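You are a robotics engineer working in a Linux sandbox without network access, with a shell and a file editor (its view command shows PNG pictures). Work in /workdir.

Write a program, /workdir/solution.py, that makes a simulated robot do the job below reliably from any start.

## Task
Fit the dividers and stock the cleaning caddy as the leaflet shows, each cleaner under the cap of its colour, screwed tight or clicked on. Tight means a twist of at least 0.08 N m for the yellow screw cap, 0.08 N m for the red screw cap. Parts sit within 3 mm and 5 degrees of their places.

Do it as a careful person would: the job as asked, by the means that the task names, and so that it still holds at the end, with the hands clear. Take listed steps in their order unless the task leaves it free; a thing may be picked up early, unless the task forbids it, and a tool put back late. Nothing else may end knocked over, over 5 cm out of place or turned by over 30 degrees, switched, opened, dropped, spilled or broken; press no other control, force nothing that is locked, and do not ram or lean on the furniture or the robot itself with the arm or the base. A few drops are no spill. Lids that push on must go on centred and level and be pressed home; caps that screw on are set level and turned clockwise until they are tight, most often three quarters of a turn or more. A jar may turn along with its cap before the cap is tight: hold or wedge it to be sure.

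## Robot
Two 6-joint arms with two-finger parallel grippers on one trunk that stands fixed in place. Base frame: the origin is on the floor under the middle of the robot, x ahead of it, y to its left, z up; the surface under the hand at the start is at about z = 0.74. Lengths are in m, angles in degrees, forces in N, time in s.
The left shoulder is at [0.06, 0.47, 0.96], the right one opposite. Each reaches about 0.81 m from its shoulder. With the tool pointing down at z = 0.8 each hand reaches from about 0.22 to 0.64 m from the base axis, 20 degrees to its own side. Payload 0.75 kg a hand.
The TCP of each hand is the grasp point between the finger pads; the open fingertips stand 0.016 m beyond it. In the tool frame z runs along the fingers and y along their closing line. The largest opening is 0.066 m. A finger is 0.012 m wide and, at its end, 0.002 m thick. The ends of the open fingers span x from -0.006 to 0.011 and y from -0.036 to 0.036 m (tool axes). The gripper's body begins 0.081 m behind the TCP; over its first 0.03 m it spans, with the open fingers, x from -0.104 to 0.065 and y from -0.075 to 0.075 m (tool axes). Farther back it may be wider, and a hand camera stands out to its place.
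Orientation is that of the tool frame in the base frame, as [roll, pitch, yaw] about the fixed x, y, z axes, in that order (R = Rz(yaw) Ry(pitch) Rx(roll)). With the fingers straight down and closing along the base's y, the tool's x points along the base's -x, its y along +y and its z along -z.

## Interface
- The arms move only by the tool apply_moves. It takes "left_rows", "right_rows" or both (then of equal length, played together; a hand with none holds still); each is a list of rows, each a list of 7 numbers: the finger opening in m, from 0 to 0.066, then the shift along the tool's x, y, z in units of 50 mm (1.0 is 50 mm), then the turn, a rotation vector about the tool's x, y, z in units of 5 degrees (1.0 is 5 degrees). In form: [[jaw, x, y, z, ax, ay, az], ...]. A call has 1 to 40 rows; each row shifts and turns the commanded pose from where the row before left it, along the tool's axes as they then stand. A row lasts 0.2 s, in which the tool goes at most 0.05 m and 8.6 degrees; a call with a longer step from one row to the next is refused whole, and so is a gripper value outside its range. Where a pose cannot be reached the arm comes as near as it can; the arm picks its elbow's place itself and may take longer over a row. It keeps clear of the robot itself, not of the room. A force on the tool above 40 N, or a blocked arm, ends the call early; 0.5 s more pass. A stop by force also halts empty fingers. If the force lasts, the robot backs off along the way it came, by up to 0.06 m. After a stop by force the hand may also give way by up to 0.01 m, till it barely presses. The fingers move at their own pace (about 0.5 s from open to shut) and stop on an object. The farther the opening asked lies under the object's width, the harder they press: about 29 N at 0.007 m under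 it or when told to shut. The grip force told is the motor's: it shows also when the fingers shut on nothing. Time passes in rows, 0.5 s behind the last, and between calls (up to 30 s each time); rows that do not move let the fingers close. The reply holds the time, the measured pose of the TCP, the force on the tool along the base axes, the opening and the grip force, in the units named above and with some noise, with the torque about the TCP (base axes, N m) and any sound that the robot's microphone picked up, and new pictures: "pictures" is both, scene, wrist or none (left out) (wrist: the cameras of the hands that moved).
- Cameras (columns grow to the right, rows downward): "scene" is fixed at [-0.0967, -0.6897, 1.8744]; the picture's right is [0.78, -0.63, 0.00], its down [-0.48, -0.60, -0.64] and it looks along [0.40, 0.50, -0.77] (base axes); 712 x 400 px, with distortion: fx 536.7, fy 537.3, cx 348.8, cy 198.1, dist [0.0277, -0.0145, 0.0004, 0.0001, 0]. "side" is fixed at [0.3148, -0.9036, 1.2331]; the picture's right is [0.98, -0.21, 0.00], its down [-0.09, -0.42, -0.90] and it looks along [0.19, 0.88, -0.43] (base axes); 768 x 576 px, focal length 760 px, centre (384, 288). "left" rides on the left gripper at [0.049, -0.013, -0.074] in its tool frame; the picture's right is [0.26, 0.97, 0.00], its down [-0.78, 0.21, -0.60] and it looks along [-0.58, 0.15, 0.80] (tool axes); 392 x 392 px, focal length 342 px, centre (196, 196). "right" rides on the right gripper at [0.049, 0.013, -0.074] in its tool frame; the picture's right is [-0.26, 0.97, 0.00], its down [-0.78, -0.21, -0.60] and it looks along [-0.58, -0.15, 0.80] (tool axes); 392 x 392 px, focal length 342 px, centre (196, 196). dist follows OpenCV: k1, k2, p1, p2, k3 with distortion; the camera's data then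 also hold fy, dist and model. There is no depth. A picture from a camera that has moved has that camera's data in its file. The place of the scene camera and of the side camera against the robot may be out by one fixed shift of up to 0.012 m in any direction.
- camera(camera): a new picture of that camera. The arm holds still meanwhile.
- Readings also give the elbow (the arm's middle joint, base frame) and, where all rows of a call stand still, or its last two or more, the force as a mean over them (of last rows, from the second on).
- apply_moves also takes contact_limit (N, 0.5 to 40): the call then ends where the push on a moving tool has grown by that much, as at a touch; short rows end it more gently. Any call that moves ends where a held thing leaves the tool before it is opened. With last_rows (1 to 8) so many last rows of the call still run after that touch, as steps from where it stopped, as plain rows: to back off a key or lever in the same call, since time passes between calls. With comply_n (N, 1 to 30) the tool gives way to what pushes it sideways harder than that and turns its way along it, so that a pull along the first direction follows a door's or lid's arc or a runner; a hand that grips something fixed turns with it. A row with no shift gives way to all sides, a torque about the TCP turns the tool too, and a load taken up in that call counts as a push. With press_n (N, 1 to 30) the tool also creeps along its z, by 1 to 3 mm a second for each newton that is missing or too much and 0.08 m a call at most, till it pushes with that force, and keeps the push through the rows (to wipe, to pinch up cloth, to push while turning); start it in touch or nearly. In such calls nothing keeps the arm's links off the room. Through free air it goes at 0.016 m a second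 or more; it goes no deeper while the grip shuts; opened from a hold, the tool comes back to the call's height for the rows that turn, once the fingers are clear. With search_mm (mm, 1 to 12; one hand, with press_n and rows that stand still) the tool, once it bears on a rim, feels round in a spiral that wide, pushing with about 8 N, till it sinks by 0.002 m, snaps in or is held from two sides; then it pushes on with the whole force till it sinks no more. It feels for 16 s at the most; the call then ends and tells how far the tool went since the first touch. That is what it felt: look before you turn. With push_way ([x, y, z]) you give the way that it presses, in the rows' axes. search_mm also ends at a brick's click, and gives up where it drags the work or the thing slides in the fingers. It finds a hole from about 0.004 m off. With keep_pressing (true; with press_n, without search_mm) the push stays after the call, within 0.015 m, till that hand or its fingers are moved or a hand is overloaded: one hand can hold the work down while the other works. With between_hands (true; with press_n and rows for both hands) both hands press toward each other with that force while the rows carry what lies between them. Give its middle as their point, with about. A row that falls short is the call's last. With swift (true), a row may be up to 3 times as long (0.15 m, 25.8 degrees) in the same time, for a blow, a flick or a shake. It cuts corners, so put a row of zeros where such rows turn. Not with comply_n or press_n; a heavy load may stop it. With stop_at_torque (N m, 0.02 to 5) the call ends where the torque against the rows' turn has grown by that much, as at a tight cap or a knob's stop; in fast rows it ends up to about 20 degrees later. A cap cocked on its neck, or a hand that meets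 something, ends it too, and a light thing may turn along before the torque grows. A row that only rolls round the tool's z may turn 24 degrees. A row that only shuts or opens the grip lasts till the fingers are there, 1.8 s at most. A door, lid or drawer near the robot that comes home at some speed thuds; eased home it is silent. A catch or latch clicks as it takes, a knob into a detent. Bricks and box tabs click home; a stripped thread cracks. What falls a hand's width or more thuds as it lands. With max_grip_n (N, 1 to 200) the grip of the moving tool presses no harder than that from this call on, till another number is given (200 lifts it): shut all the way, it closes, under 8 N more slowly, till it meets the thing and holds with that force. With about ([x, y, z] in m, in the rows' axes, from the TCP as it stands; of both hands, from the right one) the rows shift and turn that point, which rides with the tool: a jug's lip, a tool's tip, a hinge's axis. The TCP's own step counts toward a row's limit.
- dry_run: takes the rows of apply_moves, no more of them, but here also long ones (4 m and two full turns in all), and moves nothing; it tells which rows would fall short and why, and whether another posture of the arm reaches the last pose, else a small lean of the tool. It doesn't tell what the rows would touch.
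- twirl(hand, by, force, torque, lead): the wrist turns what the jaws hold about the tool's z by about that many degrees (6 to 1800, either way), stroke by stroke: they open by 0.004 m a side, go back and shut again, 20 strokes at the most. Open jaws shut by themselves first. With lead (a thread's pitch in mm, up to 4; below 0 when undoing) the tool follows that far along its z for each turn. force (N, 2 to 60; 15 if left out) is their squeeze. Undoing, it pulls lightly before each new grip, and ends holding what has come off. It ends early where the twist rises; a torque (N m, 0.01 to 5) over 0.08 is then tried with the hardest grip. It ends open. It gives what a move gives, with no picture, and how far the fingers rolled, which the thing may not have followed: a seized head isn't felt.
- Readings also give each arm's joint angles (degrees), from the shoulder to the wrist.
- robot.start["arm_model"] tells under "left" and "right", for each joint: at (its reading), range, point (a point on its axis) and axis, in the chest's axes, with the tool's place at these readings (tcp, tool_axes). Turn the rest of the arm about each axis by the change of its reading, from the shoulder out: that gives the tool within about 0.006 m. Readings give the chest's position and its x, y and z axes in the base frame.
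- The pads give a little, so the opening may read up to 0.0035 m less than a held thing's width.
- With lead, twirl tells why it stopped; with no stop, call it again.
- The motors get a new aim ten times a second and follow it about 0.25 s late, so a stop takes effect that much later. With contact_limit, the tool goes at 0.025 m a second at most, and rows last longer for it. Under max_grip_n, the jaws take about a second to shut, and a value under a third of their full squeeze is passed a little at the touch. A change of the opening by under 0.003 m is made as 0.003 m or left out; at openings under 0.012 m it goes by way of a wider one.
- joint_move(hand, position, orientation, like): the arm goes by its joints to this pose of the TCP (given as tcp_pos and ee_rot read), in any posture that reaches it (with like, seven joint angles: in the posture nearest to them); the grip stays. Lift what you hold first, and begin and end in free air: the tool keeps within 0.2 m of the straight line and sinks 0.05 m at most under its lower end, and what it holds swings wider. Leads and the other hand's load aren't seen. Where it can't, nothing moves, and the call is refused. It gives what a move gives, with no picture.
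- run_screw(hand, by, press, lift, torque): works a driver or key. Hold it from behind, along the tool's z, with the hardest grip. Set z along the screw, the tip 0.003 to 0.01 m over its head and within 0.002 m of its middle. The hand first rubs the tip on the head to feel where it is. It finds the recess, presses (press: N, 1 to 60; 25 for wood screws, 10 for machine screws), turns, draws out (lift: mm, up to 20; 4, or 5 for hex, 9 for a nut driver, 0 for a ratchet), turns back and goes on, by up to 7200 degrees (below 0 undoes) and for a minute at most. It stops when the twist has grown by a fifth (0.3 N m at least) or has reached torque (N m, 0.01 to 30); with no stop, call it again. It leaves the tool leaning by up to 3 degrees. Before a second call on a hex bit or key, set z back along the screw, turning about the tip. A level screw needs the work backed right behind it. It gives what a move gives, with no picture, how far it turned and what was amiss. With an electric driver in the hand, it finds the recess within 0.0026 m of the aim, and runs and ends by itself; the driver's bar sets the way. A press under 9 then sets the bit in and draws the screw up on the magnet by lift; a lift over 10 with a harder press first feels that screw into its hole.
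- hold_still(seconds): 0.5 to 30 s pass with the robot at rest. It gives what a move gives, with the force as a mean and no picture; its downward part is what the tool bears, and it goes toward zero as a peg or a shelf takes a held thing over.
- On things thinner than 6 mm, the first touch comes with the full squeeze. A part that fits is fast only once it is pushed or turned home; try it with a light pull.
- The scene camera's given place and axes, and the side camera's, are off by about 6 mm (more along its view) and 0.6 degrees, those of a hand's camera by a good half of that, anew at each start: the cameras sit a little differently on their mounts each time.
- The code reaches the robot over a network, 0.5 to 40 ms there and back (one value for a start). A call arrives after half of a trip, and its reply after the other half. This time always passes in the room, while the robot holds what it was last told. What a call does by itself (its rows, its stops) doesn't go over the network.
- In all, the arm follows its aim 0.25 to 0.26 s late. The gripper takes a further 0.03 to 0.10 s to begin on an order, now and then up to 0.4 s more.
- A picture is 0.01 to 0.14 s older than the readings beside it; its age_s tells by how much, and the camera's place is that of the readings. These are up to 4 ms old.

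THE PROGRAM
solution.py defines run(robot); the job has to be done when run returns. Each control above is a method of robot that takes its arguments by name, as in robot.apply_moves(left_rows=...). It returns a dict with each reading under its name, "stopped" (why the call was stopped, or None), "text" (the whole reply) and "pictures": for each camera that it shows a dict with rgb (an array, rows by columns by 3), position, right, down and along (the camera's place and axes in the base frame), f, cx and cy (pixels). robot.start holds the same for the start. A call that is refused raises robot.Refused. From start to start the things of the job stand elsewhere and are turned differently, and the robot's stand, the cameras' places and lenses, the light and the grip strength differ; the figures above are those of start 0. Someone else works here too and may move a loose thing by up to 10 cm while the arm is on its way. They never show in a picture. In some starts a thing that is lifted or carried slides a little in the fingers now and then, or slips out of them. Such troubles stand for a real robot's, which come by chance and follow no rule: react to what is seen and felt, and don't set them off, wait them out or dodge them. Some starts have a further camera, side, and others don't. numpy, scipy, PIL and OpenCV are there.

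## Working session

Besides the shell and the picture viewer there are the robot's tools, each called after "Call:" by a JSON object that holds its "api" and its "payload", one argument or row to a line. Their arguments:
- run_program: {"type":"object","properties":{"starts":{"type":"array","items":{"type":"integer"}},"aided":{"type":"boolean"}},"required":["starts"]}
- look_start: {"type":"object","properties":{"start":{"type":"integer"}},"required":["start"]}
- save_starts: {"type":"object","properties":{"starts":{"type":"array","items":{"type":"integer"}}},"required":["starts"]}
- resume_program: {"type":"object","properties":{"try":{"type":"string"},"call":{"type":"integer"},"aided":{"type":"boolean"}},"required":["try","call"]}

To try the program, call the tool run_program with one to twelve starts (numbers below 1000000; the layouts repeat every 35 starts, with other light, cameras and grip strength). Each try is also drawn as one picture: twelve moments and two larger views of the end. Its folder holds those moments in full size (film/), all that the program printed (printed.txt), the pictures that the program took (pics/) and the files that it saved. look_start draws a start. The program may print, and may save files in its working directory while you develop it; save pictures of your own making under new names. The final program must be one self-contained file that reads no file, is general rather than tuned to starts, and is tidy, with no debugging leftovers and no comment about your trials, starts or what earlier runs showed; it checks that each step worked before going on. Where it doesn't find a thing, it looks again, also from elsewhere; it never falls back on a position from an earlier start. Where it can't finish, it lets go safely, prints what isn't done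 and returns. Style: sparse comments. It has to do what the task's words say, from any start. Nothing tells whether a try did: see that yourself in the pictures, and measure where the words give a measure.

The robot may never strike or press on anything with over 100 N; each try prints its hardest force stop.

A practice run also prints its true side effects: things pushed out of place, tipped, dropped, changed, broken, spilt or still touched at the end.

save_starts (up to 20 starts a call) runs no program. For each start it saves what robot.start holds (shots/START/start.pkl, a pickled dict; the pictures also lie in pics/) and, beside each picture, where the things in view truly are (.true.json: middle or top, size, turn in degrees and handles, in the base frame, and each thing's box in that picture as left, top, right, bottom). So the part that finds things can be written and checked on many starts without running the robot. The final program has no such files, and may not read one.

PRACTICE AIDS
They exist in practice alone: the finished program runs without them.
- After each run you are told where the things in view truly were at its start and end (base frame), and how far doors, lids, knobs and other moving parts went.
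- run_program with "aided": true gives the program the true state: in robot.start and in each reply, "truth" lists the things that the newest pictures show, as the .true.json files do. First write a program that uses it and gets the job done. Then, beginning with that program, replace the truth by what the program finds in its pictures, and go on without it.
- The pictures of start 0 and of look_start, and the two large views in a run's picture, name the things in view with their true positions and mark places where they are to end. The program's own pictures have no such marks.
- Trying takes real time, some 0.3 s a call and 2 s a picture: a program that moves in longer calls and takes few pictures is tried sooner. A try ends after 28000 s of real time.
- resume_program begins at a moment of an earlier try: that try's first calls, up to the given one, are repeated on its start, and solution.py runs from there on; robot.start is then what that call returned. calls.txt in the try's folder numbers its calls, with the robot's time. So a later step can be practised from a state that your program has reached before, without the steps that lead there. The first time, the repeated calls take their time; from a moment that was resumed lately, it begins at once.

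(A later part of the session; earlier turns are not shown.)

View /workdir/v/m.png

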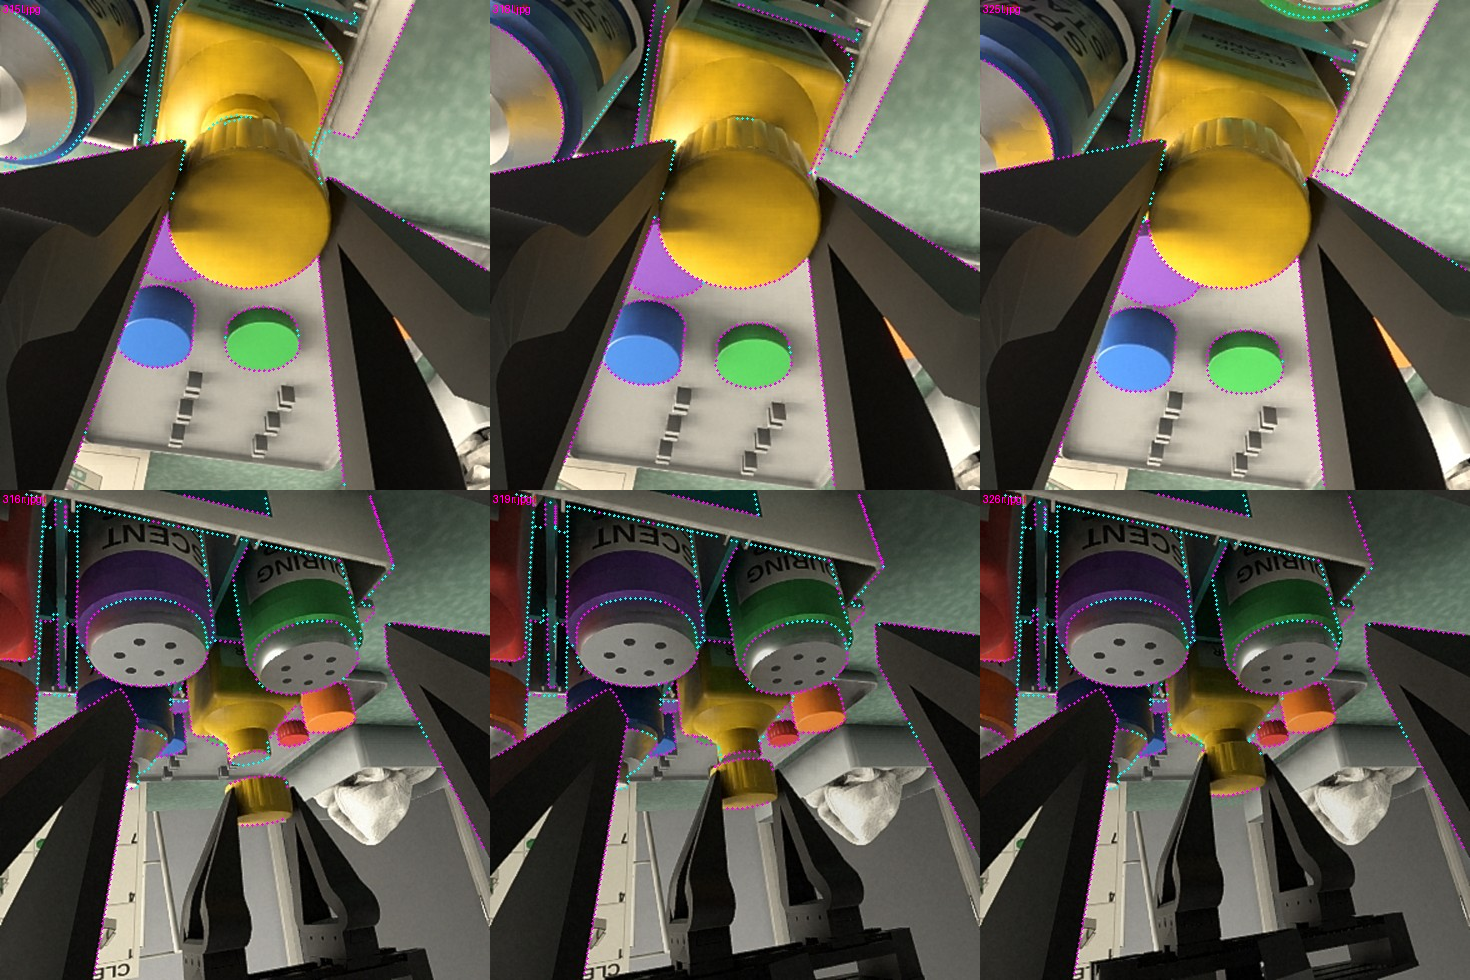

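```bash
cd /workdir && cat src/c_pic.py
```

```text
# the range of hue in degrees, and the saturation from which a paint counts
HUES = {"red": (-11, 15, 0.33), "orange": (14, 40, 0.38), "yellow": (36, 68, 0.36), "green": (72, 145, 0.3),
        "teal": (167, 197, 0.34), "blue": (196, 236, 0.28), "purple": (243, 301, 0.26)}
TABLE_TINT = (-0.19, -0.06)  # the logarithms of its red and its blue over its green
OPPONENT = np.array([[0.23, 0.23, 0.23], [0.707, -0.707, 0.0], [0.408, 0.408, -0.816]], np.float32)


def white_balance(pictures):
    """The gains that give the table, the commonest green in these pictures, its own colour."""
    smooth = [cv2.GaussianBlur(data["rgb"].astype(np.float32), (0, 0), 1.5) for data in pictures]
    pixels = np.vstack([img[::3, ::3].reshape(-1, 3) for img in smooth])
    pixels = pixels[(pixels.max(1) < 235) & (pixels.min(1) > 45)]
    tints = np.log(pixels[:, ::2] / pixels[:, 1:2])
    tints = tints[np.abs(tints.mean(1) + 0.135) < 0.065]
    counts, reds, blues = np.histogram2d(*tints.T, bins=60, range=[(-0.45, 0.15), (-0.3, 0.3)])
    red, blue = np.unravel_index(cv2.GaussianBlur(counts, (0, 0), 1.5).argmax(), counts.shape)
    return np.exp(np.clip([TABLE_TINT[0] - reds[red], 0, TABLE_TINT[1] - blues[blue]], -0.15, 0.15)).astype(np.float32)


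def camera_pose(data):
    u, _, v = np.linalg.svd(np.c_[data["right"], data["down"], data["along"]])
    return frame(data["position"], u @ v)


class Picture:
    """A camera's picture, with a map of how much each pixel looks like each paint."""

    def __init__(self, data, gains):
        self.rgb = data["rgb"]
        self.size = np.array(self.rgb.shape[1::-1])
        self.focal = np.array([data["f"], data.get("fy", data["f"])])
        self.middle = np.array([data["cx"], data["cy"]]) - 0.5
        self.dist = np.asarray(data.get("dist", np.zeros(5)), float)
        self.given = camera_pose(data)
        raw = cv2.GaussianBlur(self.rgb.astype(np.float32), (0, 0), 0.7)
        glare = ramp(raw.min(2), 190, 235)
        self.colour, img = raw @ OPPONENT.T, raw * (gains + glare[..., None] * (1 - gains))
        hue, sat, val = cv2.split(cv2.cvtColor(img / 255, cv2.COLOR_RGB2HSV))
        self.paint = {}
        for name, (low, high, least) in HUES.items():
            off, width = wrap(hue - (low + high) / 2, 360), (high - low) / 2
            if name == "orange":  # where red is clipped, orange drifts toward yellow
                off = np.where(off > 0, off * ramp(raw[..., 0], 262, 238), off)
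            self.paint[name] = (ramp(np.abs(off), width + 3.5, width - 3.5) * ramp(sat, least - 0.1, least + 0.1)
                                * ramp(sat * val, 0.03, 0.09))
        sheen = 0.48 * ramp(np.abs(hue - 184), 16, 9) * ramp(sat, 0.12, 0.24) * ramp(val, 0.2, 0.3)
        self.paint["teal"] = np.maximum(self.paint["teal"], sheen)
        warmth = img[..., 0] / (img[..., 1] + 1)
        self.paint["white"] = ramp(warmth, 0.8, 1.0) * ramp(sat, 0.3, 0.2) * ramp(val, 0.12, 0.3)
        self.paint["metal"] = self.paint["white"] * 0.6
        self.paint["none"] = glare
        self.paint["dark"] = ramp(val, 0.55, 0.15) * ramp(sat * val, 0.16, 0.08)

    def project(self, Q):
        xy = Q[:, :2] / Q[:, 2:]
        if self.dist.any():
            k1, k2, p1, p2, k3 = self.dist
            x, y = xy.T
            r = np.minimum(x * x + y * y, 1.5)
            s = 1 + r * (k1 + r * (k2 + r * k3))
            xy = np.c_[x * s + 2 * p1 * x * y + p2 * (r + 2 * x * x), y * s + p1 * (r + 2 * y * y) + 2 * p2 * x * y]
        return xy * self.focal + self.middle

    def flow(self, Q, centre):
        """How the points' pixels move with a shift of their thing and a turn about its centre."""
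        shift = np.zeros((len(Q), 2, 3))
        shift[:, 0, 0], shift[:, 1, 1], shift[:, :, 2] = 1, 1, -Q[:, :2] / Q[:, 2:]
        shift *= self.focal[:, None] / Q[:, 2, None, None]
        return np.concatenate([shift, np.cross((Q - centre)[:, None], shift)], axis=2)

    def rays(self, uv):
        xy = (np.asarray(uv, float).reshape(-1, 2) - self.middle) / self.focal
        if self.dist.any():
            xy = cv2.undistortPoints(xy[:, None], np.eye(3), self.dist)[:, 0]
        d = np.c_[xy, np.ones(len(xy))]
        return d / np.linalg.norm(d, axis=1, keepdims=True)

    def inside(self, uv, margin=3):
        return ((uv > margin) & (uv < self.size - 1 - margin)).all(-1)


def sample(img, uv):
    shape = uv.shape[:-1]
    flat = uv.reshape(-1, uv.shape[-2], 2).astype(np.float32)
    out = cv2.remap(img, flat, None, cv2.INTER_LINEAR, borderMode=cv2.BORDER_REPLICATE)
    return out.reshape(shape + img.shape[2:])


def cast(pieces, rays):
    """The nearest piece along each camera ray (-1 for none); pieces are (name, solid, pose in the camera)."""
    depth, which = np.full(len(rays), np.inf), np.full(len(rays), -1)
    last = None
    for k, (_, solid, T) in enumerate(pieces):
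        if T is not last:
            origin, local, last = inv(T)[:3, 3], rays @ T[:3, :3], T
        t = solid.hit(origin, local)
        closer = t < depth
        depth[closer], which[closer] = t[closer], k
    return which, depth


class Outline:
    """Points on the visible borders of one thing, as a camera should see them."""

    def __init__(self, pic, thing, T, others):
        pieces = [(thing.name, solid, T) for solid in thing.solids] + others
        rims = [self.rim(pic, solid, T, k) for k, solid in enumerate(thing.solids) if solid.traced]
        rim = np.vstack(rims)
        self.X, self.normal, self.owner = rim[:, :3], rim[:, 3:5], rim[:, 5].astype(int)
        self.follow(pic, T)
        self.keep(pic.inside(self.uv))
        # from above, a label's edge passes for the foot
        if thing.label[0] and abs(T[:3, 2] @ T[:3, 3]) > 0.92 * norm(T[:3, 3]):
            self.keep(self.X[:, 2] > thing.label[0] - thing.label[1])
        if not len(self.uv):
            return
        paints = np.array([p[1].paint for p in pieces] + ["none"])
        own = np.arange(len(pieces) + 1) < len(thing.solids)
        probes = pic.rays(self.uv + np.array([-0.7, 0.7, 3.0, -3.0])[:, None, None] * self.normal)
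        distance = np.linalg.norm(self.Q, axis=1)
        which, depth = cast(pieces, np.vstack([probes, self.Q / distance[:, None]]))
        which, depth = which.reshape(5, -1), depth.reshape(5, -1)
        which[(paints[which] == "dark") & (depth > distance + 0.012)] = -1
        within, beside, beyond, deeper = which[:4]
        self.inner, self.outer = paints[self.owner], paints[beside]
        self.keep(own[within] & (paints[within] == self.inner) & (self.outer != self.inner) & (self.outer != "dark")
                  & (distance < depth[4] + 1.5 * MM) & (paints[beyond] == self.outer)
                  & ((paints[deeper] != "dark") | (self.inner == "dark")))

    @staticmethod
    def rim(pic, solid, T, owner):
        Q = carry(T, solid.verts)
        if Q[:, 2].min() < 0.008:
            return np.zeros((0, 6))
        uv = pic.project(Q)
        a = cv2.convexHull(uv.astype(np.float32), returnPoints=False)[:, 0]
        b = np.roll(a, -1)
        side = uv[b] - uv[a]
        length = np.linalg.norm(side, axis=1) + 1e-9
        ends = np.cumsum(length)
        s = np.arange(2, min(ends[-1], 6000), 4)
        e = np.searchsorted(ends, s)
        f = 1 - (ends[e] - s) / length[e]
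        f = (f / Q[b[e], 2] / (f / Q[b[e], 2] + (1 - f) / Q[a[e], 2]))[:, None]
        normal = side[e, ::-1] * [1, -1] / length[e, None]
        normal *= np.sign(((uv[a[e]] - uv.mean(0)) * normal).sum(1))[:, None]
        return np.c_[solid.verts[a[e]] * (1 - f) + solid.verts[b[e]] * f, normal, np.full(len(s), owner)]

    def keep(self, mask):
        for key, value in list(vars(self).items()):
            setattr(self, key, value[mask])

    def follow(self, pic, T):
        self.Q = carry(T, self.X)
        self.uv = pic.project(self.Q)
        self.flow = pic.flow(self.Q, T[:3, 3])

    def contrast(self, pic, inside, outside, rows=slice(None)):
        """How well the paints at these pairs of places suit the borders; one row for each point."""
        total = np.zeros(inside.shape[:2], np.float32)
        for names, sign in ((self.inner[rows], 1), (self.outer[rows], -1)):
            for name in set(names):
                at = names == name
                step = sign * (sample(pic.paint[name], inside[at]) - sample(pic.paint[name], outside[at]))
                faint = name in ("white", "metal") and sign < 0
                total[at] += 0.6 * np.abs(step) if name == "none" else 0.3 * step if faint else step
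        return np.clip(total, 0, 1) * pic.inside(inside, 0) * pic.inside(outside, 0)

    def align(self, pic, S):
        """A rough change of pose, drawn from the covariance S, that lays the outline on the paint."""
        rows = slice(None, None, 1 + len(self.uv) // 90)
        flow, uv, normal = self.flow[rows], self.uv[rows, None], self.normal[rows, None]
        rng, root = np.random.default_rng(0), np.linalg.cholesky(S)
        mean, scatter = np.zeros(6), 1.4 * np.eye(6)
        for _ in range(5):
            draws = mean + np.vstack([np.zeros(6), rng.normal(size=(500, 6))]) @ scatter.T
            moved = (flow @ root @ draws.T).transpose(0, 2, 1)
            reach = np.clip(0.5 * moved.std(1).mean(), 2, 8)
            at = uv + moved
            score = sum(self.contrast(pic, at - d * normal, at + d * normal, rows).mean(0) for d in (reach, reach / 2))
            best = draws[np.argsort(0.006 * (draws ** 2).sum(1) - score)[:25]]
            mean = best.mean(0)
            scatter = np.linalg.cholesky(np.cov(best.T) + 0.12 * scatter @ scatter.T)
        return root @ best[:5].mean(0)

    def search(self, pic, reach):
        """The two likeliest borders on each normal: their offsets in pixels and their weights."""
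        line = self.uv[:, None] + np.arange(-reach - 3, reach + 4)[:, None] * self.normal[:, None]
        along = self.normal[:, None, ::-1] * [1, -1]
        colour = sum(sample(pic.colour, line + k * along) for k in (-1.2, 0, 1.2)) / 3
        slope = np.linalg.norm(colour[:, 3:-1] - colour[:, 1:-3], axis=2) / 2
        n = line.shape[1]
        step = sum(self.contrast(pic, line[:, 3 - k:n - 3 - k], line[:, 3 + k:n - 3 + k]) for k in (2, 3)) / 2
        left, mid, right = slope[:, :-2], slope[:, 1:-1], slope[:, 2:]
        score = ((mid >= left) & (mid > right)) * ramp(step, 0.05, 0.6) * mid / (mid + 4) * ramp(mid, 1.0, 2.5)
        offset = np.arange(-reach, reach + 1) + 0.5 * (left - right) / np.minimum(left - 2 * mid + right, -1e-6)
        best = np.argsort(-score, axis=1)[:, :2]
        return np.take_along_axis(offset, best, 1), np.take_along_axis(score, best, 1)


Fit = namedtuple("Fit", "step information share points")


def trace(pic, thing, start, S, others, within=None):
    """Fit a thing's outline from the pose start, known to the covariance S; within limits its shift in pixels."""
    outline = Outline(pic, thing, start, others)
    if len(outline.uv) < 14:
        return None
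    T, search = start, S
    if within:
        flow = outline.flow.mean(0)
        search = S - S @ flow.T @ np.linalg.solve(flow @ S @ flow.T + within ** 2 * np.eye(2), flow @ S)
    if np.einsum("nij,jk,nik->n", outline.flow, search, outline.flow).mean() > 2.5 ** 2:
        T = nudge(start, outline.align(pic, search))
        outline = Outline(pic, thing, T, others)
    # the seventh unknown is how far blur swells the outline
    prior = block_diag(np.linalg.inv(S), 1 / 0.35 ** 2)
    for reach, width in ((7, 3.0), (5, 1.6), (3, 0.9), (3, 0.7)):
        if width == 0.9 and norm(gap(start, T) * [1, 1, 1, 0.1, 0.1, 0.1]) > 2 * MM:
            outline = Outline(pic, thing, T, others)
        n = len(outline.uv)
        if n < 14:
            return None
        offsets, scores = outline.search(pic, reach)
        J = np.c_[np.einsum("ni,nij->nj", outline.normal, outline.flow), np.ones(n)]
        so_far, step = np.r_[gap(start, T), 0], np.zeros(7)
        variance = (0.5 * width) ** 2 * max(1, n / 30)
        for _ in range(4):
            miss = offsets - (J @ step)[:, None]
            weights = scores / (1 + (miss / width) ** 2) ** 2
            pick = np.arange(n), weights.argmax(1)
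            H = J.T @ (J * weights[pick][:, None]) / variance
            step = np.linalg.solve(H + prior, J.T @ (weights * offsets)[pick] / variance - prior @ so_far)
        T = nudge(T, step[:6])
        outline.follow(pic, T)
    good = ((np.abs(miss) < 1.1) & (scores > 0.08)).any(1)
    plain = (outline.inner != "metal") & (np.abs(outline.X[:, 2] - thing.label[0]) >= thing.label[1])
    information = H[:6, :6] - np.outer(H[:6, 6], H[6, :6]) / (H[6, 6] + prior[6, 6])
    return Fit(gap(start, T), information, good.sum() / max((good | plain).sum(), 0.4 * n), n)
```

```bash
cd /workdir && ls && wc -l src/*.py final_045.py && cat src/k_caps.py
```

```text
__pycache__
at.py
bias.py
build.py
cal.py
calposes.pkl
cams.py
dev.py
devrun.py
dims.json
dry.py
e1.py
e2.py
e3.py
e4.py
e5.py
e6.py
e7.py
ed.py
ends
final_033.py
final_035.py
final_036.py
final_045.py
g.sh
judge.py
kin.py
lib.py
lint.py
models0.py
mont.py
ov.py
p1.py
pics
pv.py
quiet.txt
rec.py
runs
s.sh
shadow.py
shots
solution.py
src
src_020
src_026
src_027
src_028
src_029
src_030
src_031
src_032
src_033
src_034
src_035
src_036
src_045
start0
t1.py
t10.py
t11.py
t12.py
t13.py
t14.py
t15.py
t16.py
t17.py
t18.py
t19.py
t2.py
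t20.py
t21.py
t22.py
t23.py
t24.py
t25.py
t26.py
t27.py
t28.py
t29.py
t3.py
t30.py
t31.py
t32.py
t33.py
t34.py
t35.py
t36.py
t37.py
t38.py
t39.py
t4.py
t40.py
t41.py
t42.py
t43.py
t44.py
t5.py
t50.py
t51.py
t52.py
t53.py
t54.py
t55.py
t56.py
t57.py
t6.py
t7.py
t8.py
t9.py
top.py
truth.py
v
views.py
x1.py
x2.py
x3.py
x4.py
x5.py
x6.py
x7.py
x8.py
x9.py
   125 src/a_geom.py
    82 src/b_things.py
   239 src/c_pic.py
   109 src/d_belief.py
   151 src/e_arm.py
   294 src/f_scene.py
   276 src/g_body.py
   118 src/h_search.py
   240 src/i_handle.py
   142 src/j_place.py
   243 src/jj_retrieve.py
   142 src/k_caps.py
   295 src/l_job.py
  2455 final_045.py
  4911 total
STROKE = 100 * DEG
TWIST = 0.15
PUSHES = (14, 21, 28, 33)


class Capping(Retrieving):
    """Screwing and clicking caps on, with the left hand."""

    def sweep(self, cap, centre):
        """The tool's poses through that stroke about a screw cap which leaves the open fingers the most room."""
        options = []
        for yaw in np.radians(np.arange(-180, 180, 10)):
            poses = [frame(centre, pointing(yaw - turn)) for turn in np.linspace(0, STROKE, 7)]
            joints = [self.left.joints(T, 3 * DEG) for T in poses]
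            if all(q is not None for q in joints) and np.abs(np.diff(joints, axis=0)).max() < 1:
                room = min(self.room(carry(T, hand_skin(OPEN)), [cap, self.host(cap)]) for T in poses)
                options.append((min(room, 0.012) - 0.002 * abs(joints[3][5]), poses))
        if not options:
            raise Trouble(f"the {cap.name} is out of reach")
        return max(options, key=lambda option: option[0])[1]

    @staticmethod
    def held_square(cap):
        return tilt(cap.pose) < 4.5 * DEG and norm(inv(cap.pose)[:2, 3]) < 4 * MM

    def set_on(self, cap):
        """Lower a cap until it rests on its cleaner; returns whether the hand holds it ready for turning."""
        arm, cleaner, sweep = self.left, self.host(cap), ()
        rest, above = CAP_RESTS[cleaner.kind] - CAP_SEATS[cleaner.kind], cleaner.height - CAP_SEATS[cleaner.kind]
        self.take(arm, cap, above + 0.012, above + 0.018)
        if cap.kind == "screw cap" and self.held_square(cap):
            sweep = self.sweep(cap, self.over(arm, rest)[:3, 3])
            cap.seat = standing(*cap.seat[:3, 3], heading(inv(cleaner.where()) @ sweep[0] @ cap.pose))
        self.bring(arm, above + 0.018, sweep)
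        for _ in range(2):
            self.line_up(arm, above + 0.006, 1.3 * MM)
            self.move(arm, self.over(arm, rest - 0.002), pace=0.003, free=False)
            cleaner.loosen(spread(1, 0, 0.5, 1))
            cap.slide(0.3)
            self.watch(cap)
            off = self.off(cap, raised(cap.seat, rest))
            print('   set on',off/U); tr(self,cap.paint)  # dbg
            if norm(off[:2]) < 3 * MM and off[2] < 4.5 * MM and norm(off[3:5]) < 5 * DEG:
                return bool(sweep) and self.held_square(cap)
            self.move(arm, self.drawn_in(arm, raised(arm.where(), above + 0.01)), pace=SLOW, free=False)
            cleaner.loosen(spread(1, 0, 0.5, 1))
        raise Trouble(f"the {cap.name} does not sit level on the {cleaner.name}")

    def leave_on(self, cap, height):
        """The fingers have let go: the cap is taken to lie on its cleaner, which may have been shifted."""
        self.left.held = None
        cap.put(standing(0, 0, height), spread(0.7, 2.5, 1.5, 0), self.host(cap))
        self.host(cap).hand_to(self.caddy)
        self.stand(self.host(cap), CADDY_FLOOR, spread(3, 0.3, 0.2, 12 if cap.kind == "screw cap" else 1))
        self.caddy.loosen(spread(1, 0, 0, 0.5))

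    def sits(self, cap, height):
        """Whether a cap lies level on its cleaner, no higher than this; in doubt it is looked at from other sides."""
        for k in range(3):
            if k:
                cap.loosen(spread(1, 3, 2, 0))
                self.post(self.left, cap, cap.centre(), [self.left.where()])
            self.watch(cap)
            off = self.off(cap, standing(0, 0, height))
            print('   sits',off/U); tr(self,cap.paint)  # dbg
            if norm(off[:2]) < 3 * MM and off[2] < 3 * MM and norm(off[3:5]) < 5 * DEG:
                return True
        return False

    def lay_down(self, cap):
        rest = CAP_RESTS[self.host(cap).kind]
        self.let_go(self.left, self.host(cap), 0.035)
        self.leave_on(cap, rest)
        if not self.sits(cap, rest):
            raise Trouble(f"the {cap.name} lies askew")

    def fasten(self, cap):
        cap.put(standing(0, 0, CAP_SEATS[self.host(cap).kind]), spread(0.15, 0.4, 0.1, 0), self.host(cap))
        cap.fast = True

    def click_on(self, cap):
        arm, cleaner = self.left, self.host(cap)
        if cap.parent is not cleaner or not self.sits(cap, CAP_RESTS[cleaner.kind]):
            self.heard = ""
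            self.set_on(cap)
            self.lay_down(cap)
        if "snap" not in self.heard:
            self.press(arm, cap.top(), PUSHES, "snap")
            self.leave_on(cap, CAP_SEATS[cleaner.kind])
        if not self.sits(cap, CAP_SEATS[cleaner.kind]) or "snap" not in self.heard:
            raise Trouble(f"the {cap.name} does not click on")
        self.fasten(cap)

    def straddle(self, cap):
        """Bring the open fingers down on both sides of a screw cap that lies on its bottle."""
        arm = self.left
        sweep, arm.jaw = self.sweep(cap, cap.top()), 2 * cap.half[0] + 0.016
        self.approach(arm, self.drawn_in(arm, raised(sweep[0], 0.03)), cap, cap.centre(), sweep)
        self.move(arm, sweep[0], pace=SLOW)
        self.settle(arm, sweep[0], within=2 * MM, tries=2)

    def screw_on(self, cap):
        """Turn the cap stroke by stroke; it is tight when the bottle, wedged in its cell, stops three in a row."""
        arm, bottle, stops = self.left, self.host(cap), 0
        if cap.parent is not bottle and not self.set_on(cap):
            self.lay_down(cap)
        if cap.parent is bottle:
            self.straddle(cap)
        start = raised(arm.where(), min(0, cap.top()[2] - arm.where()[2, 3]) - 0.002)
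        self.leave_on(cap, CAP_SEATS["bottle"] + 0.002)
        for stroke in range(16):
            if stroke:
                arm.jaw = 2 * cap.half[0] + 0.014
                self.move(arm, start, free=False)
            reply = self.call("twirl", hand=arm.name, by=STROKE / DEG, force=15, torque=TWIST, lead=3)
            arm.jaw, stopped = min(arm.width, OPEN), reply["stopped"] or ""
            self.take_aim(arm)
            if "nothing" in stopped:
                raise Trouble(f"the fingers have lost the {cap.name}")
            stops = stops + 1 if "torque asked" in stopped else 0
            if stops == 3:
                break
        self.move(arm, self.drawn_in(arm, raised(arm.where(), 0.04)), pace=0.015)
        self.jaws(arm, OPEN)
        ran_down = stops == 3 and stroke > 7
        if not self.sits(cap, (CAP_RESTS if ran_down else CAP_SEATS)["bottle"]):
            self.unscrew(cap)
            raise Trouble(f"the {cap.name} did not take the thread")
        if stops < 3:
            raise Trouble(f"the {cap.name} is not tight yet")
        self.fasten(cap)

    def unscrew(self, cap):
        arm = self.left
        self.straddle(cap)
        self.call("twirl", hand=arm.name, by=-900, force=20, lead=-3)
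        if arm.width < 2 * cap.half[0] + 0.003:
            arm.jaw, arm.held, arm.gripped = 0, cap, arm.width
            cap.put(frame(PAD * UP + UP * 0.7 * cap.height, pointing(0)), spread(2, 3, 2, 0), arm)
        else:
            arm.jaw = min(arm.width, OPEN)
        self.take_aim(arm)
```

```bash
cd /workdir && cat src/j_place.py && cat src/f_scene.py
```

```text
class Placing(Handling):
    """One hand brings a part to its seat while the other one watches."""

    def __init__(self, robot):
        super().__init__(robot)
        self.sides = []

    def host(self, part):
        return self.cleaners[self.caps.index(part)] if part in self.caps else self.caddy

    def seats(self, part):
        """The poses that a part may take on its host, each with a cost."""
        if part is self.dividers[0]:
            return [(0, standing(0, 0, CADDY_FLOOR, yaw)) for yaw in (0, np.pi)]
        if part in self.dividers:
            side = 1 if part is self.dividers[1] else -1
            return [(0, standing(side * CELL[0] / 2, 0, CADDY_FLOOR, yaw)) for yaw in (np.pi / 2, -np.pi / 2)]
        yaw = heading(part.where()) - heading(self.host(part).where())
        if part in self.caps:
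            return [(0.05 * abs(turn), standing(0, 0, CAP_SEATS[self.host(part).kind], yaw + turn * DEG))
                    for turn in range(-90, 91, 15)]
        _, _, column, row = STOCK[self.cleaners.index(part)]
        if part.kind == "bottle":
            yaw -= wrap(yaw, np.pi / 2)
        return [(100 * abs(turn), standing(column * CELL[0], row * CELL[1], CADDY_FLOOR, yaw + turn * np.pi / 2))
                for turn in (0, 1, -1)]

    def places(self, part):
        return [(cost, self.host(part).where() @ seat) for cost, seat in self.seats(part)]

    def seated(self, divider):
        """Its ends are hidden by the walls, which also hold them: what counts is its height and its face."""
        offs = [gap(np.eye(4), inv(place) @ divider.where()) for _, place in self.places(divider)]
        return divider.parent not in self.arms and any(
            abs(off[0]) < 0.012 and abs(off[1]) < 4.5 * MM and off[2] < 4 * MM and norm(off[3:]) < 5 * DEG
            for off in offs)

    def off(self, part, seat):
        return gap(self.host(part).where() @ seat, part.where())

    def over(self, arm, height):
        """The tool's pose that holds its load this high over its seat."""
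        return self.holding(arm, self.host(arm.held).where() @ raised(arm.held.seat, height))

    @staticmethod
    def sight(origin, points, screens):
        distance, pieces = np.linalg.norm(points - origin, axis=1), []
        for solids, T in screens:
            T = frame(-origin) @ T
            pieces += [(None, solid, T) for solid in solids]
        return (cast(pieces, (points - origin) / distance[:, None])[1] > distance).mean()

    def post(self, worker, part, target, works, passes=()):
        """Send the free hand to where its camera has a good sight of the other one's work, from a fresh side."""
        eye, tool = self.other(worker), works[0]
        shift = tool @ inv(worker.where())
        watched = {thing: shift @ thing.where() for thing in self.load_of(worker)} or {part: part.where()}
        if part in self.caps:
            watched[self.host(part)] = self.host(part).where()
        points = np.vstack([carry(T, skin(solid, 0.015)) for thing, T in watched.items() for solid in thing.solids])
        points = points[points[:, 2] > points[:, 2].max() - 0.045]
        points = points[::1 + len(points) // 80]
        walls = MM * np.array(block((-104, 0, 104), (-69, 69), (0, 62)))
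        walls = carry(watched.get(self.caddy, self.caddy.where()), walls)
        screens = [(finger_shapes(round(worker.width, 4), False) + GRIPPER, tool), ([ROBOT_STAND], np.eye(4))]
        near = [(thing.solids, thing.where()) for thing in self.known()
                if thing not in watched and norm(thing.centre() - target) < 0.16]
        options = []
        for cost, T in self.vantages(eye, target, self.bearing(eye, target), 12 * DEG, 0.25, 90):
            lens = carry(T, eye.camera.pose[:3, 3])
            side = (lens - target) / norm(lens - target)
            stale = max([ramp(side @ used, 0.7, 0.95) for used in self.sides[-2:]], default=0)
            edge_on = max(0, 0.5 - abs(watched[part][:3, 1] @ side)) if part in self.dividers else 0
            flat = max(0, (0.35 if part in self.caps else 0.55) - side[2])
            seen = self.sight(lens, points, screens + near) + 0.6 * self.sight(lens, walls, screens)
            remote = 2 * max(0, norm(lens - target) - 0.25) + 0.4 * ramp(lens[0], 0.19, 0.04)
            options.append((0.0015 * cost + 0.4 * stale + edge_on + 1.5 * flat + remote - seen, T))
        eye.jaw = OPEN
        self.travel(eye, self.first_clear(eye, sorted(options, key=lambda option: option[0]), works, passes))
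        side = eye.camera.where()[:3, 3] - target
        self.sides.append(side / norm(side))
        print('   post az %.0f dip %.0f dist %.2f'%(np.arctan2(side[1],side[0])/DEG,np.arcsin(self.sides[-1][2])/DEG,norm(side)))  # dbg

    def watch(self, part):
        """Both cameras look at a part and its host; a host that is out of their sight is trusted."""
        host = self.host(part)
        arms = self.arms[::-1] if part.parent in self.cleaners else self.arms  # a cap's height shows best from aside
        seen = [self.look(arm, [self.caddy, host, part]) for arm in arms]
        found = {thing for shares in seen for thing, share in shares.items()
                 if share > (FAIR_FIT if thing.parent in self.arms else GOOD_FIT)}
        found |= {thing.parent for thing in found - {part}}
        for thing in (host, part):
            if thing not in found and (thing is part or any(thing in shares for shares in seen)):
                raise Trouble(f"the {thing.name} is not seen where it should be")

    def take(self, arm, part, lift, rise):
        """Pick a part up, unless it is in the hand already, by a grip that also suits its seat."""
        if arm.held is None:
            grip, place = self.choose(arm, part, self.places(part), lift, rise)
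            print('grip',part.name,grip.point/MM,'cost %.0f'%grip.cost,Rotation.from_matrix((part.where()@grip.tool)[:3,:3]).as_euler('xyz',degrees=True))  # dbg
            part.seat = inv(self.host(part).where()) @ place
            self.pick(arm, part, grip, lift)

    def bring(self, arm, rise, sweep=()):
        part, tool = arm.held, self.over(arm, 0)
        target = carry(self.host(part).where() @ part.seat, UP * (0 if part in self.caps else 0.06))
        self.approach(arm, self.over(arm, rise), part, target, [tool, raised(tool, rise), *sweep])

    def approach(self, arm, goal, part, target, works):
        self.post(arm, part, target, works, [arm.reached(q) for q in self.way_to(arm, goal)])
        self.travel(arm, goal)

    def line_up(self, arm, height, within):
        """Look and correct until the load hangs this high over its seat."""
        part, aim = arm.held, height
        for k in range(5):
            self.watch(part)
            off = self.off(part, raised(part.seat, height))
            print('   off',off/U)  # dbg
            if off[2] < 5 * MM and norm(off[:2]) < within * (1 + k / 5) and norm(off[3:]) < (1.5 + k) * DEG:
                return
            if k and off[2] < -3 * MM:  # it may be dragging
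                aim += 3 * MM
            self.move(arm, self.over(arm, aim), pace=SLOW)
            self.settle(arm, self.over(arm, aim), part.pose[:3, 3], within, 2)
        raise Trouble(f"the {part.name} does not come over its place")

    def set_down(self, arm):
        cleaner = arm.held
        for k in range(4):
            if k:
                self.move(arm, self.over(arm, 0.007), pace=0.004)
                cleaner.slide(1, spread(0.6, 1, 0.1 if self.cap_on(cleaner) else 0.4, 0.3))
            self.line_up(arm, 0.007, 3 * MM)
            self.move(arm, self.over(arm, 0.5 * MM), pace=0.004, free=False)
            print('   down',self.off(cleaner,cleaner.seat)/U)  # dbg
            if norm(self.off(cleaner, cleaner.seat)[:2]) < (1.3 + 0.25 * k) * MM:
                break
        self.caddy.loosen(spread(1, 0, 0, 0.5))
        self.let_go(arm, self.caddy, 0.06)
        self.stand(cleaner, CADDY_FLOOR, spread(2, 0.3, 0.2, 3))
        self.watch(cleaner)
FAIR_FIT, GOOD_FIT, CLEAR_FIT = 0.32, 0.42, 0.6
PLAINNESS = {"screw cap": 0, "push cap": 0, "bottle": 1, "caddy": 2, "can": 3, "shaker": 3, "divider": 4}
DEBUG = False  # dbg


class Scene:
    """The things of the job, and what the hands' cameras tell about them."""

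    def __init__(self, start):
        belief = self.belief = Belief()
        self.left, self.right = Arm(belief, "left", start), Arm(belief, "right", start)
        self.arms = (self.left, self.right)
        self.caddy = Thing(belief, "caddy", "caddy", "white", caddy_shape())
        self.dividers = [Thing(belief, "long divider", "divider", "teal", long_shape())] + [
            Thing(belief, f"short divider {k}", "divider", "teal", short_shape()) for k in (1, 2)]
        self.cleaners = [Thing(belief, f"{colour} {kind}", kind, colour, CLEANER_SHAPES[kind](colour))
                         for colour, kind, _, _ in STOCK]
        self.caps = [Thing(belief, f"{colour} cap", "screw cap" if kind == "bottle" else "push cap", colour,
                           cap_shape(colour, *CAP_SIZES[kind])) for colour, kind, _, _ in STOCK]
        self.rack = Thing(belief, "rack", "rack", "teal", rack_shape(dict(zip(self.dividers, CLIPS))))
        self.tray = Thing(belief, "tray", "tray", "none", tray_shape())
        self.tray.put(np.eye(4), np.zeros(6), self.rack)
        self.things = [self.caddy] + self.dividers + self.cleaners + self.caps

    def known(self):
        return [thing for thing in self.things if thing.pose is not None]

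    def cap_on(self, thing):
        return next((cap for cap in self.caps if cap.parent is thing), None)

    @staticmethod
    def loose(things):
        return [thing for thing in things if thing.parent is None]

    def racked(self):
        return [divider for divider in self.loose(self.dividers) if not divider.fallen]

    def pieces(self, C, without=None, toward=None):
        """The solids that a camera at C may see; with toward, only those in line with that thing."""
        back = inv(C)
        pieces = [("stand", ROBOT_STAND, back)]
        for thing in self.known():
            T = back @ thing.where()
            if thing is not without and (toward is None or self.in_line(C[:3, 3], thing, toward)):
                pieces += [(thing.name, solid, T) for solid in thing.solids]
        for arm in self.arms:
            T = back @ arm.where()
            if arm.fingers is not without:
                own = norm(C[:3, 3] - arm.camera.where()[:3, 3]) < MM
                solids = finger_shapes(round(arm.width, 4), False) + ([] if own else GRIPPER)
                pieces += [(arm.name, solid, T) for solid in solids]
        return pieces

    @staticmethod
    def in_line(eye, a, b):
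        u, v = a.centre() - eye, b.centre() - eye
        apart = np.arccos(np.clip(u @ v / norm(u) / norm(v), -1, 1))
        return apart < np.arcsin(min(1, a.radius / norm(u))) + np.arcsin(min(1, b.radius / norm(v))) + 0.1

    def fit(self, arm, pic, node, within=None):
        T, G, S = self.belief.between(arm.camera, node)
        others = self.pieces(arm.camera.where(), node, node if isinstance(node, Thing) else None)
        return G, S, trace(pic, node, T, S, others, within)

    def fit_fingers(self, arm, pic):
        arm.fingers.solids = finger_shapes(round(arm.width, 4), True)
        return self.fit(arm, pic, arm.fingers)

    @staticmethod
    def in_view(arm, pic, thing):
        Q = carry(inv(arm.camera.where()), thing.centre())
        margin = thing.radius / max(Q[2], 0.05) * pic.focal[0] * 0.7
        return Q[2] > 0.03 and norm(Q) < 0.65 and pic.inside(pic.project(Q[None]), -margin)[0]

    def observe(self, arm, pic, things, focus):
        """Refine the things' poses from a picture, the plainest first; returns the share found of each outline."""
        shares, eye = {}, arm.camera.where()[:3, 3]
        queue = [thing for thing in things if thing.pose is not None and self.in_view(arm, pic, thing)]
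        queue.sort(key=lambda thing: (PLAINNESS[thing.kind], norm(thing.centre() - eye)))
        for last in (False, True):
            waiting, queue = queue, []
            for thing in waiting:
                fitted = thing.fast and thing in self.dividers
                if fitted and (self.caddy in queue or shares.get(self.caddy, 1) < GOOD_FIT):
                    queue.append(thing)  # its few borders are easily mistaken while the caddy is in doubt
                    continue
                G, S, fit = self.fit(arm, pic, thing)
                if fit is None or self.mistakable(arm, thing, S):
                    continue
                if fit.share < CLEAR_FIT:
                    if not last:
                        queue.append(thing)
                        continue
                    if fit.points < 30 or fitted or self.hidden(arm, pic, thing):
                        continue
                    if thing in [self.cap_on(sought) or sought for sought in focus]:
                        G, S, fit = self.refit(arm, pic, thing, fit) or (G, S, fit)
                if fit.share > GOOD_FIT:
                    self.belief.fuse(G, S, fit._replace(information=fit.information * ramp(fit.share, 0.35, 0.8)))
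                shares[thing], thing.doubted = fit.share, fit.share < (GOOD_FIT if thing.doubted else 0.15)
        return shares

    def mistakable(self, arm, thing, S):
        """Whether a divider's place is so uncertain that its neighbour could be taken for it."""
        across = arm.camera.where()[:3, :3].T @ thing.where()[:3, 1]
        return thing in self.dividers and across @ S[:3, :3] @ across > 0.011 ** 2

    def hidden(self, arm, pic, thing):
        return (thing is not self.caddy and not thing.rides_on(arm)
                and self.filled(arm.camera.where(), pic, thing, thing.where())[0] < 0.25)

    def refit(self, arm, pic, thing, poor):
        """A clearly better fit on the idea that the thing has been pushed, or has slid in the fingers."""
        saved, moved = self.belief.P.copy(), thing.parent if thing.fast else thing
        if moved.parent in self.arms:
            moved.slide(1)
        elif moved.parent in self.cleaners:
            moved.loosen(spread(3, 3, 4, 0))
        else:
            moved.loosen(spread(6, 1, 3 if moved.kind == "divider" else 0.5, 4))
        G, S, fit = self.fit(arm, pic, thing)
        if fit and fit.share > max(0.52, poor.share + 0.25) and fit.points > 0.6 * poor.points:
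            print('   refit',thing.name,'%.2f -> %.2f'%(poor.share,fit.share),fit.step/U)  # dbg
            return G, S, fit
        self.belief.P = saved

    @staticmethod
    def on_level(C, pic, uv, z):
        rays = pic.rays(uv) @ C[:3, :3].T
        return C[:3, 3] + rays * ((z - C[2, 3]) / np.minimum(rays[:, 2], -0.05))[:, None]

    @staticmethod
    def silhouette(C, pic, thing, pose, paint, grow=0):
        mask, T = np.zeros(pic.rgb.shape[:2], np.uint8), inv(C) @ pose
        for solid in thing.solids:
            Q = carry(T, solid.verts)
            if solid.paint == paint and Q[:, 2].min() > 0.01:
                cv2.fillConvexPoly(mask, cv2.convexHull(np.rint(pic.project(Q)).astype(np.int32)), 1)
        return cv2.dilate(mask, np.ones((2 * grow + 1,) * 2, np.uint8)) > 0

    def unclaimed(self, C, pic, thing):
        """Where the picture has the thing's paint and no other known thing accounts for it."""
        mask = pic.paint[thing.paint] > 0.5
        for other in self.known():
            if other is not thing and any(solid.paint == thing.paint for solid in other.solids):
                mask &= ~self.silhouette(C, pic, other, other.where(), thing.paint, 3)
        return mask

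    def blob_guesses(self, C, pic, thing):
        mask, foot, guesses = self.unclaimed(C, pic, thing), TABLE + TRAY, []
        _, labels, stats, _ = cv2.connectedComponentsWithStats(mask.astype(np.uint8), connectivity=4)
        for k in 1 + np.flatnonzero(stats[1:, cv2.CC_STAT_AREA] > 120):
            blob, options = np.argwhere(labels == k)[:, ::-1], []
            for level in (0.15, 0.3, 0.45, 0.6, 0.75) if thing in self.cleaners else (0.55,):
                points = self.on_level(C, pic, blob, foot + level * thing.height)[:, :2]
                centre, yaw = points.mean(0), 0.0
                if thing.kind == "divider":
                    along = np.linalg.eigh(np.cov(points.T))[1][:, 1]
                    ends = np.percentile((points - centre) @ along, [1, 99])
                    slant = thing.height * abs((centre - C[:2, 3]) @ along) / (C[2, 3] - foot - level * thing.height)
                    if not 0.55 < np.ptp(ends) / (2 * thing.half[0] + slant) < 1.2:
                        continue
                    centre, yaw = centre + along * ends.mean(), np.arctan2(along[1], along[0])
                if 0.15 < centre[0] < (0.77 if thing.kind == "divider" else 0.72) and abs(centre[1]) < 0.65:
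                    shape = self.silhouette(C, pic, thing, standing(*centre, foot, yaw), thing.paint)
                    covered, area = (shape & mask).sum(), shape.sum()
                    if covered > (0.07 if thing in self.cleaners else 0.15) * area and len(blob) < 1.8 * area:
                        options.append((covered - 0.2 * area, centre, yaw))
            if options:
                _, centre, yaw = max(options, key=lambda option: option[0])
                guesses += [(standing(*centre, foot, yaw + turn * DEG), blob)
                            for turn in ((0, 30, -30) if thing.kind == "bottle" else (0,))]
        return guesses

    def rack_guesses(self, C, pic):
        """Slide the rack's shape, at many headings, over each large patch of its paint."""
        mask, foot, peaks = self.unclaimed(C, pic, self.rack), TABLE + TRAY, []
        vote = (np.where(mask, 1, -1) * (1 - pic.paint["dark"])).astype(np.float32)
        vote = cv2.copyMakeBorder(cv2.resize(vote, None, fx=0.5, fy=0.5, interpolation=cv2.INTER_AREA), *[24] * 4, 0)
        _, _, stats, middles = cv2.connectedComponentsWithStats(mask.astype(np.uint8))
        last = self.rack.pose
        yaws = np.arange(0, 360, 12) * DEG if last is None else heading(last) + np.arange(-36, 37, 12) * DEG
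        for uv in middles[1:][stats[1:, cv2.CC_STAT_AREA] > 700]:
            for yaw in yaws:
                at = uv
                for _ in range(2):
                    pose = standing(*self.on_level(C, pic, at, foot + 0.03)[0, :2], foot, yaw)
                    shape = self.silhouette(C, pic, self.rack, pose, "teal")[::2, ::2].astype(np.float32)
                    _, score, _, shift = cv2.minMaxLoc(cv2.matchTemplate(vote, shape, cv2.TM_CCORR))
                    at = at + 2 * (np.array(shift) - 24)
                peaks.append((score, standing(*self.on_level(C, pic, at, foot + 0.03)[0, :2], foot, yaw)))
        peaks.sort(key=lambda peak: -peak[0])
        return [(T, np.argwhere(mask & self.silhouette(C, pic, self.rack, T, "teal", 20))[:, ::-1])
                for score, T in peaks[:3] if score > 300]

    def caddy_guesses(self, C, pic):
        """Slide the rim's shape, at many headings, over a map of all that is not table."""
        pitch, corner = 4 * MM, np.array([0.05, -0.6])
        cells = np.stack(np.meshgrid(np.arange(190), np.arange(300), indexing="ij"), -1)
        Q = carry(inv(C), np.dstack([corner + cells * pitch, np.full(cells.shape[:2], TABLE + CADDY_RIM)]))
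        uv = pic.project(np.maximum(Q, (-9, -9, 0.01)).reshape(-1, 3)).reshape(cells.shape)
        solid = pic.paint["white"]
        if any(thing.parent is self.caddy for thing in self.known()):
            solid = np.max([solid] + [pic.paint[name] for name in HUES], axis=0)
        seen = pic.inside(uv) * (1 - sample(pic.paint["dark"], uv))
        top = (seen * (sample(solid, uv) - 0.5)).astype(np.float32)
        offsets = np.stack(np.meshgrid(*[np.arange(-38, 39) * pitch] * 2, indexing="ij"), -1)
        peaks, last = [], 0 if self.caddy.pose is None else heading(self.caddy.where())
        for yaw in last + np.radians(np.arange(-90, 90, 10)):
            out = (np.abs(offsets @ about(2, yaw)[:2, :2]) - (0.105, 0.069)).max(-1)
            inner, ring = out < 0, (out > 0.008) & (out < 0.032)
            score = cv2.filter2D(top, -1, inner / inner.sum() - ring / ring.sum(), borderType=cv2.BORDER_CONSTANT)
            score[int((0.68 - corner[0]) / pitch):] = -1
            cell = np.unravel_index(score.argmax(), score.shape)
            peaks.append((score.max(), standing(*(corner + np.array(cell) * pitch), TABLE, yaw)))
        peaks.sort(key=lambda peak: -peak[0])
        return [(T, None) for score, T in peaks[:4] if score > 0.3]

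    def filled(self, C, pic, thing, pose):
        """How much of the thing shows at this pose, and the share of that which has its paint; labels are left out."""
        T = inv(C) @ pose
        corners = pic.project(np.maximum(np.vstack([carry(T, solid.verts) for solid in thing.solids]), (-9, -9, 0.02)))
        uv = np.stack(np.meshgrid(*np.linspace(corners.min(0), corners.max(0), 30).T), -1).reshape(-1, 2)
        rays = pic.rays(uv)
        which, depth = cast([(thing.name, solid, T) for solid in thing.solids], rays)
        uv, rays, depth, which = (a[which >= 0] for a in (uv, rays, depth, which))
        shown = pic.inside(uv, 0) & (cast(self.pieces(C, thing, thing), rays)[1] > depth)
        plain = shown & (np.array([solid.paint for solid in thing.solids])[which] == thing.paint)
        if thing in self.cleaners:
            plain &= carry(inv(T), rays * depth[:, None])[:, 2] > 0.68 * thing.height
        if plain.sum() < 5:
            return shown.sum() / max(len(shown), 1), 0.0
        painted = sample(pic.paint[thing.paint], uv[None, plain]) > (0.5 if thing is self.caddy else 0.2)
        return shown.mean(), painted.mean()

    def find(self, arm, pic, thing):
        """Search a picture for a thing, wherever it may stand."""
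        C, best = arm.camera.where(), None
        before, saved = (thing.pose, thing.parent), self.belief.P.copy()
        sigmas = {"caddy": spread(50, 0.2, 0.1, 8), "divider": spread(50, 1, 0.7, 8), "rack": spread(50, 0.5, 0.2, 6),
                  "bottle": spread(50, 1.5, 0.2, 12)}.get(thing.kind, spread(50, 2, 0.2, 0.5))
        guesses = (self.caddy_guesses(C, pic) if thing is self.caddy
                   else self.rack_guesses(C, pic) if thing is self.rack else self.blob_guesses(C, pic, thing))
        for T, blob in guesses:
            thing.put(T, sigmas)
            G, S, fit = self.fit(arm, pic, thing, within=12)
            if fit is None or fit.points < (100 if thing in (self.caddy, self.rack) else 25):
                continue
            thing.pose = C @ nudge(inv(C) @ T, fit.step)
            shown, fill = self.filled(C, pic, thing, thing.pose)
            fill = ramp(fill, 0.7, 0.9) if thing in self.caps else ramp(fill, 0.55, 0.8)
            merit = fit.share * ramp(shown, 0.45, 0.65) * fill
            if blob is not None:
                merit *= self.silhouette(C, pic, thing, thing.pose, thing.paint, 2)[blob[:, 1], blob[:, 0]].mean() ** 2
            if DEBUG: print('      ',thing.name,thing.pose[:3,3],'share %.2f n %d shown %.2f fill %.2f merit %.2f'%(fit.share,fit.points,shown,fill,merit),self.crowded(thing))  # dbg
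            if merit > (best[0] if best else 0.42) and not self.crowded(thing):
                best = merit, T[2, 3], thing.pose, fit
        if best is None:
            (thing.pose, thing.parent), self.belief.P = before, saved
            return False
        # start anew from the fitted place, so that the guess's own error is not laid to the arm
        _, foot, found, fit = best
        sight = found[:3, 3] - C[:3, 3]
        thing.put(standing(*C[:3, 3] + sight * (foot - C[2, 3]) / sight[2], heading(found)), sigmas)
        T, G, S = self.belief.between(arm.camera, thing)
        self.belief.fuse(G, S, fit._replace(step=gap(T, inv(C) @ found)))
        thing.doubted = False
        return True

    def crowded(self, thing):
        """Whether this pose would put the thing and another loose one in the same place."""
        for other in self.known():
            if other is not thing and other.parent is None and not other.doubted:
                for a, b in ((thing, other), (other, thing)):
                    if (np.abs(carry(inv(a.where()), b.centre())[:2]) < a.half + 0.3 * b.half.min()).all():
                        return True
        return False

    def label_side(self, arm, pic):
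        """+1 if the picture shows the label where the caddy's pose has it, -1 if opposite, 0 if it cannot tell."""
        C, T = arm.camera.where(), self.caddy.where()
        for side in (1, -1):
            patch = carry(T, MM * np.array(block(np.arange(-38, 39, 4), (-70 * side,), np.arange(20, 45, 4))))
            sight = C[:3, 3] - patch.mean(0)
            if -side * T[:3, 1] @ sight < 0.17 * norm(sight):
                continue
            Q = carry(inv(C), patch)
            distance = np.linalg.norm(Q, axis=1)
            uv = pic.project(Q)
            shown = pic.inside(uv) & (cast(self.pieces(C), Q / distance[:, None])[1] > distance - 3 * MM)
            if shown.mean() > 0.35:
                teal, white = (sample(pic.paint[name], uv[None, shown]).mean() for name in ("teal", "white"))
                return side if teal > 0.25 else -side if teal < 0.04 and white > 0.5 else 0
        return 0
```

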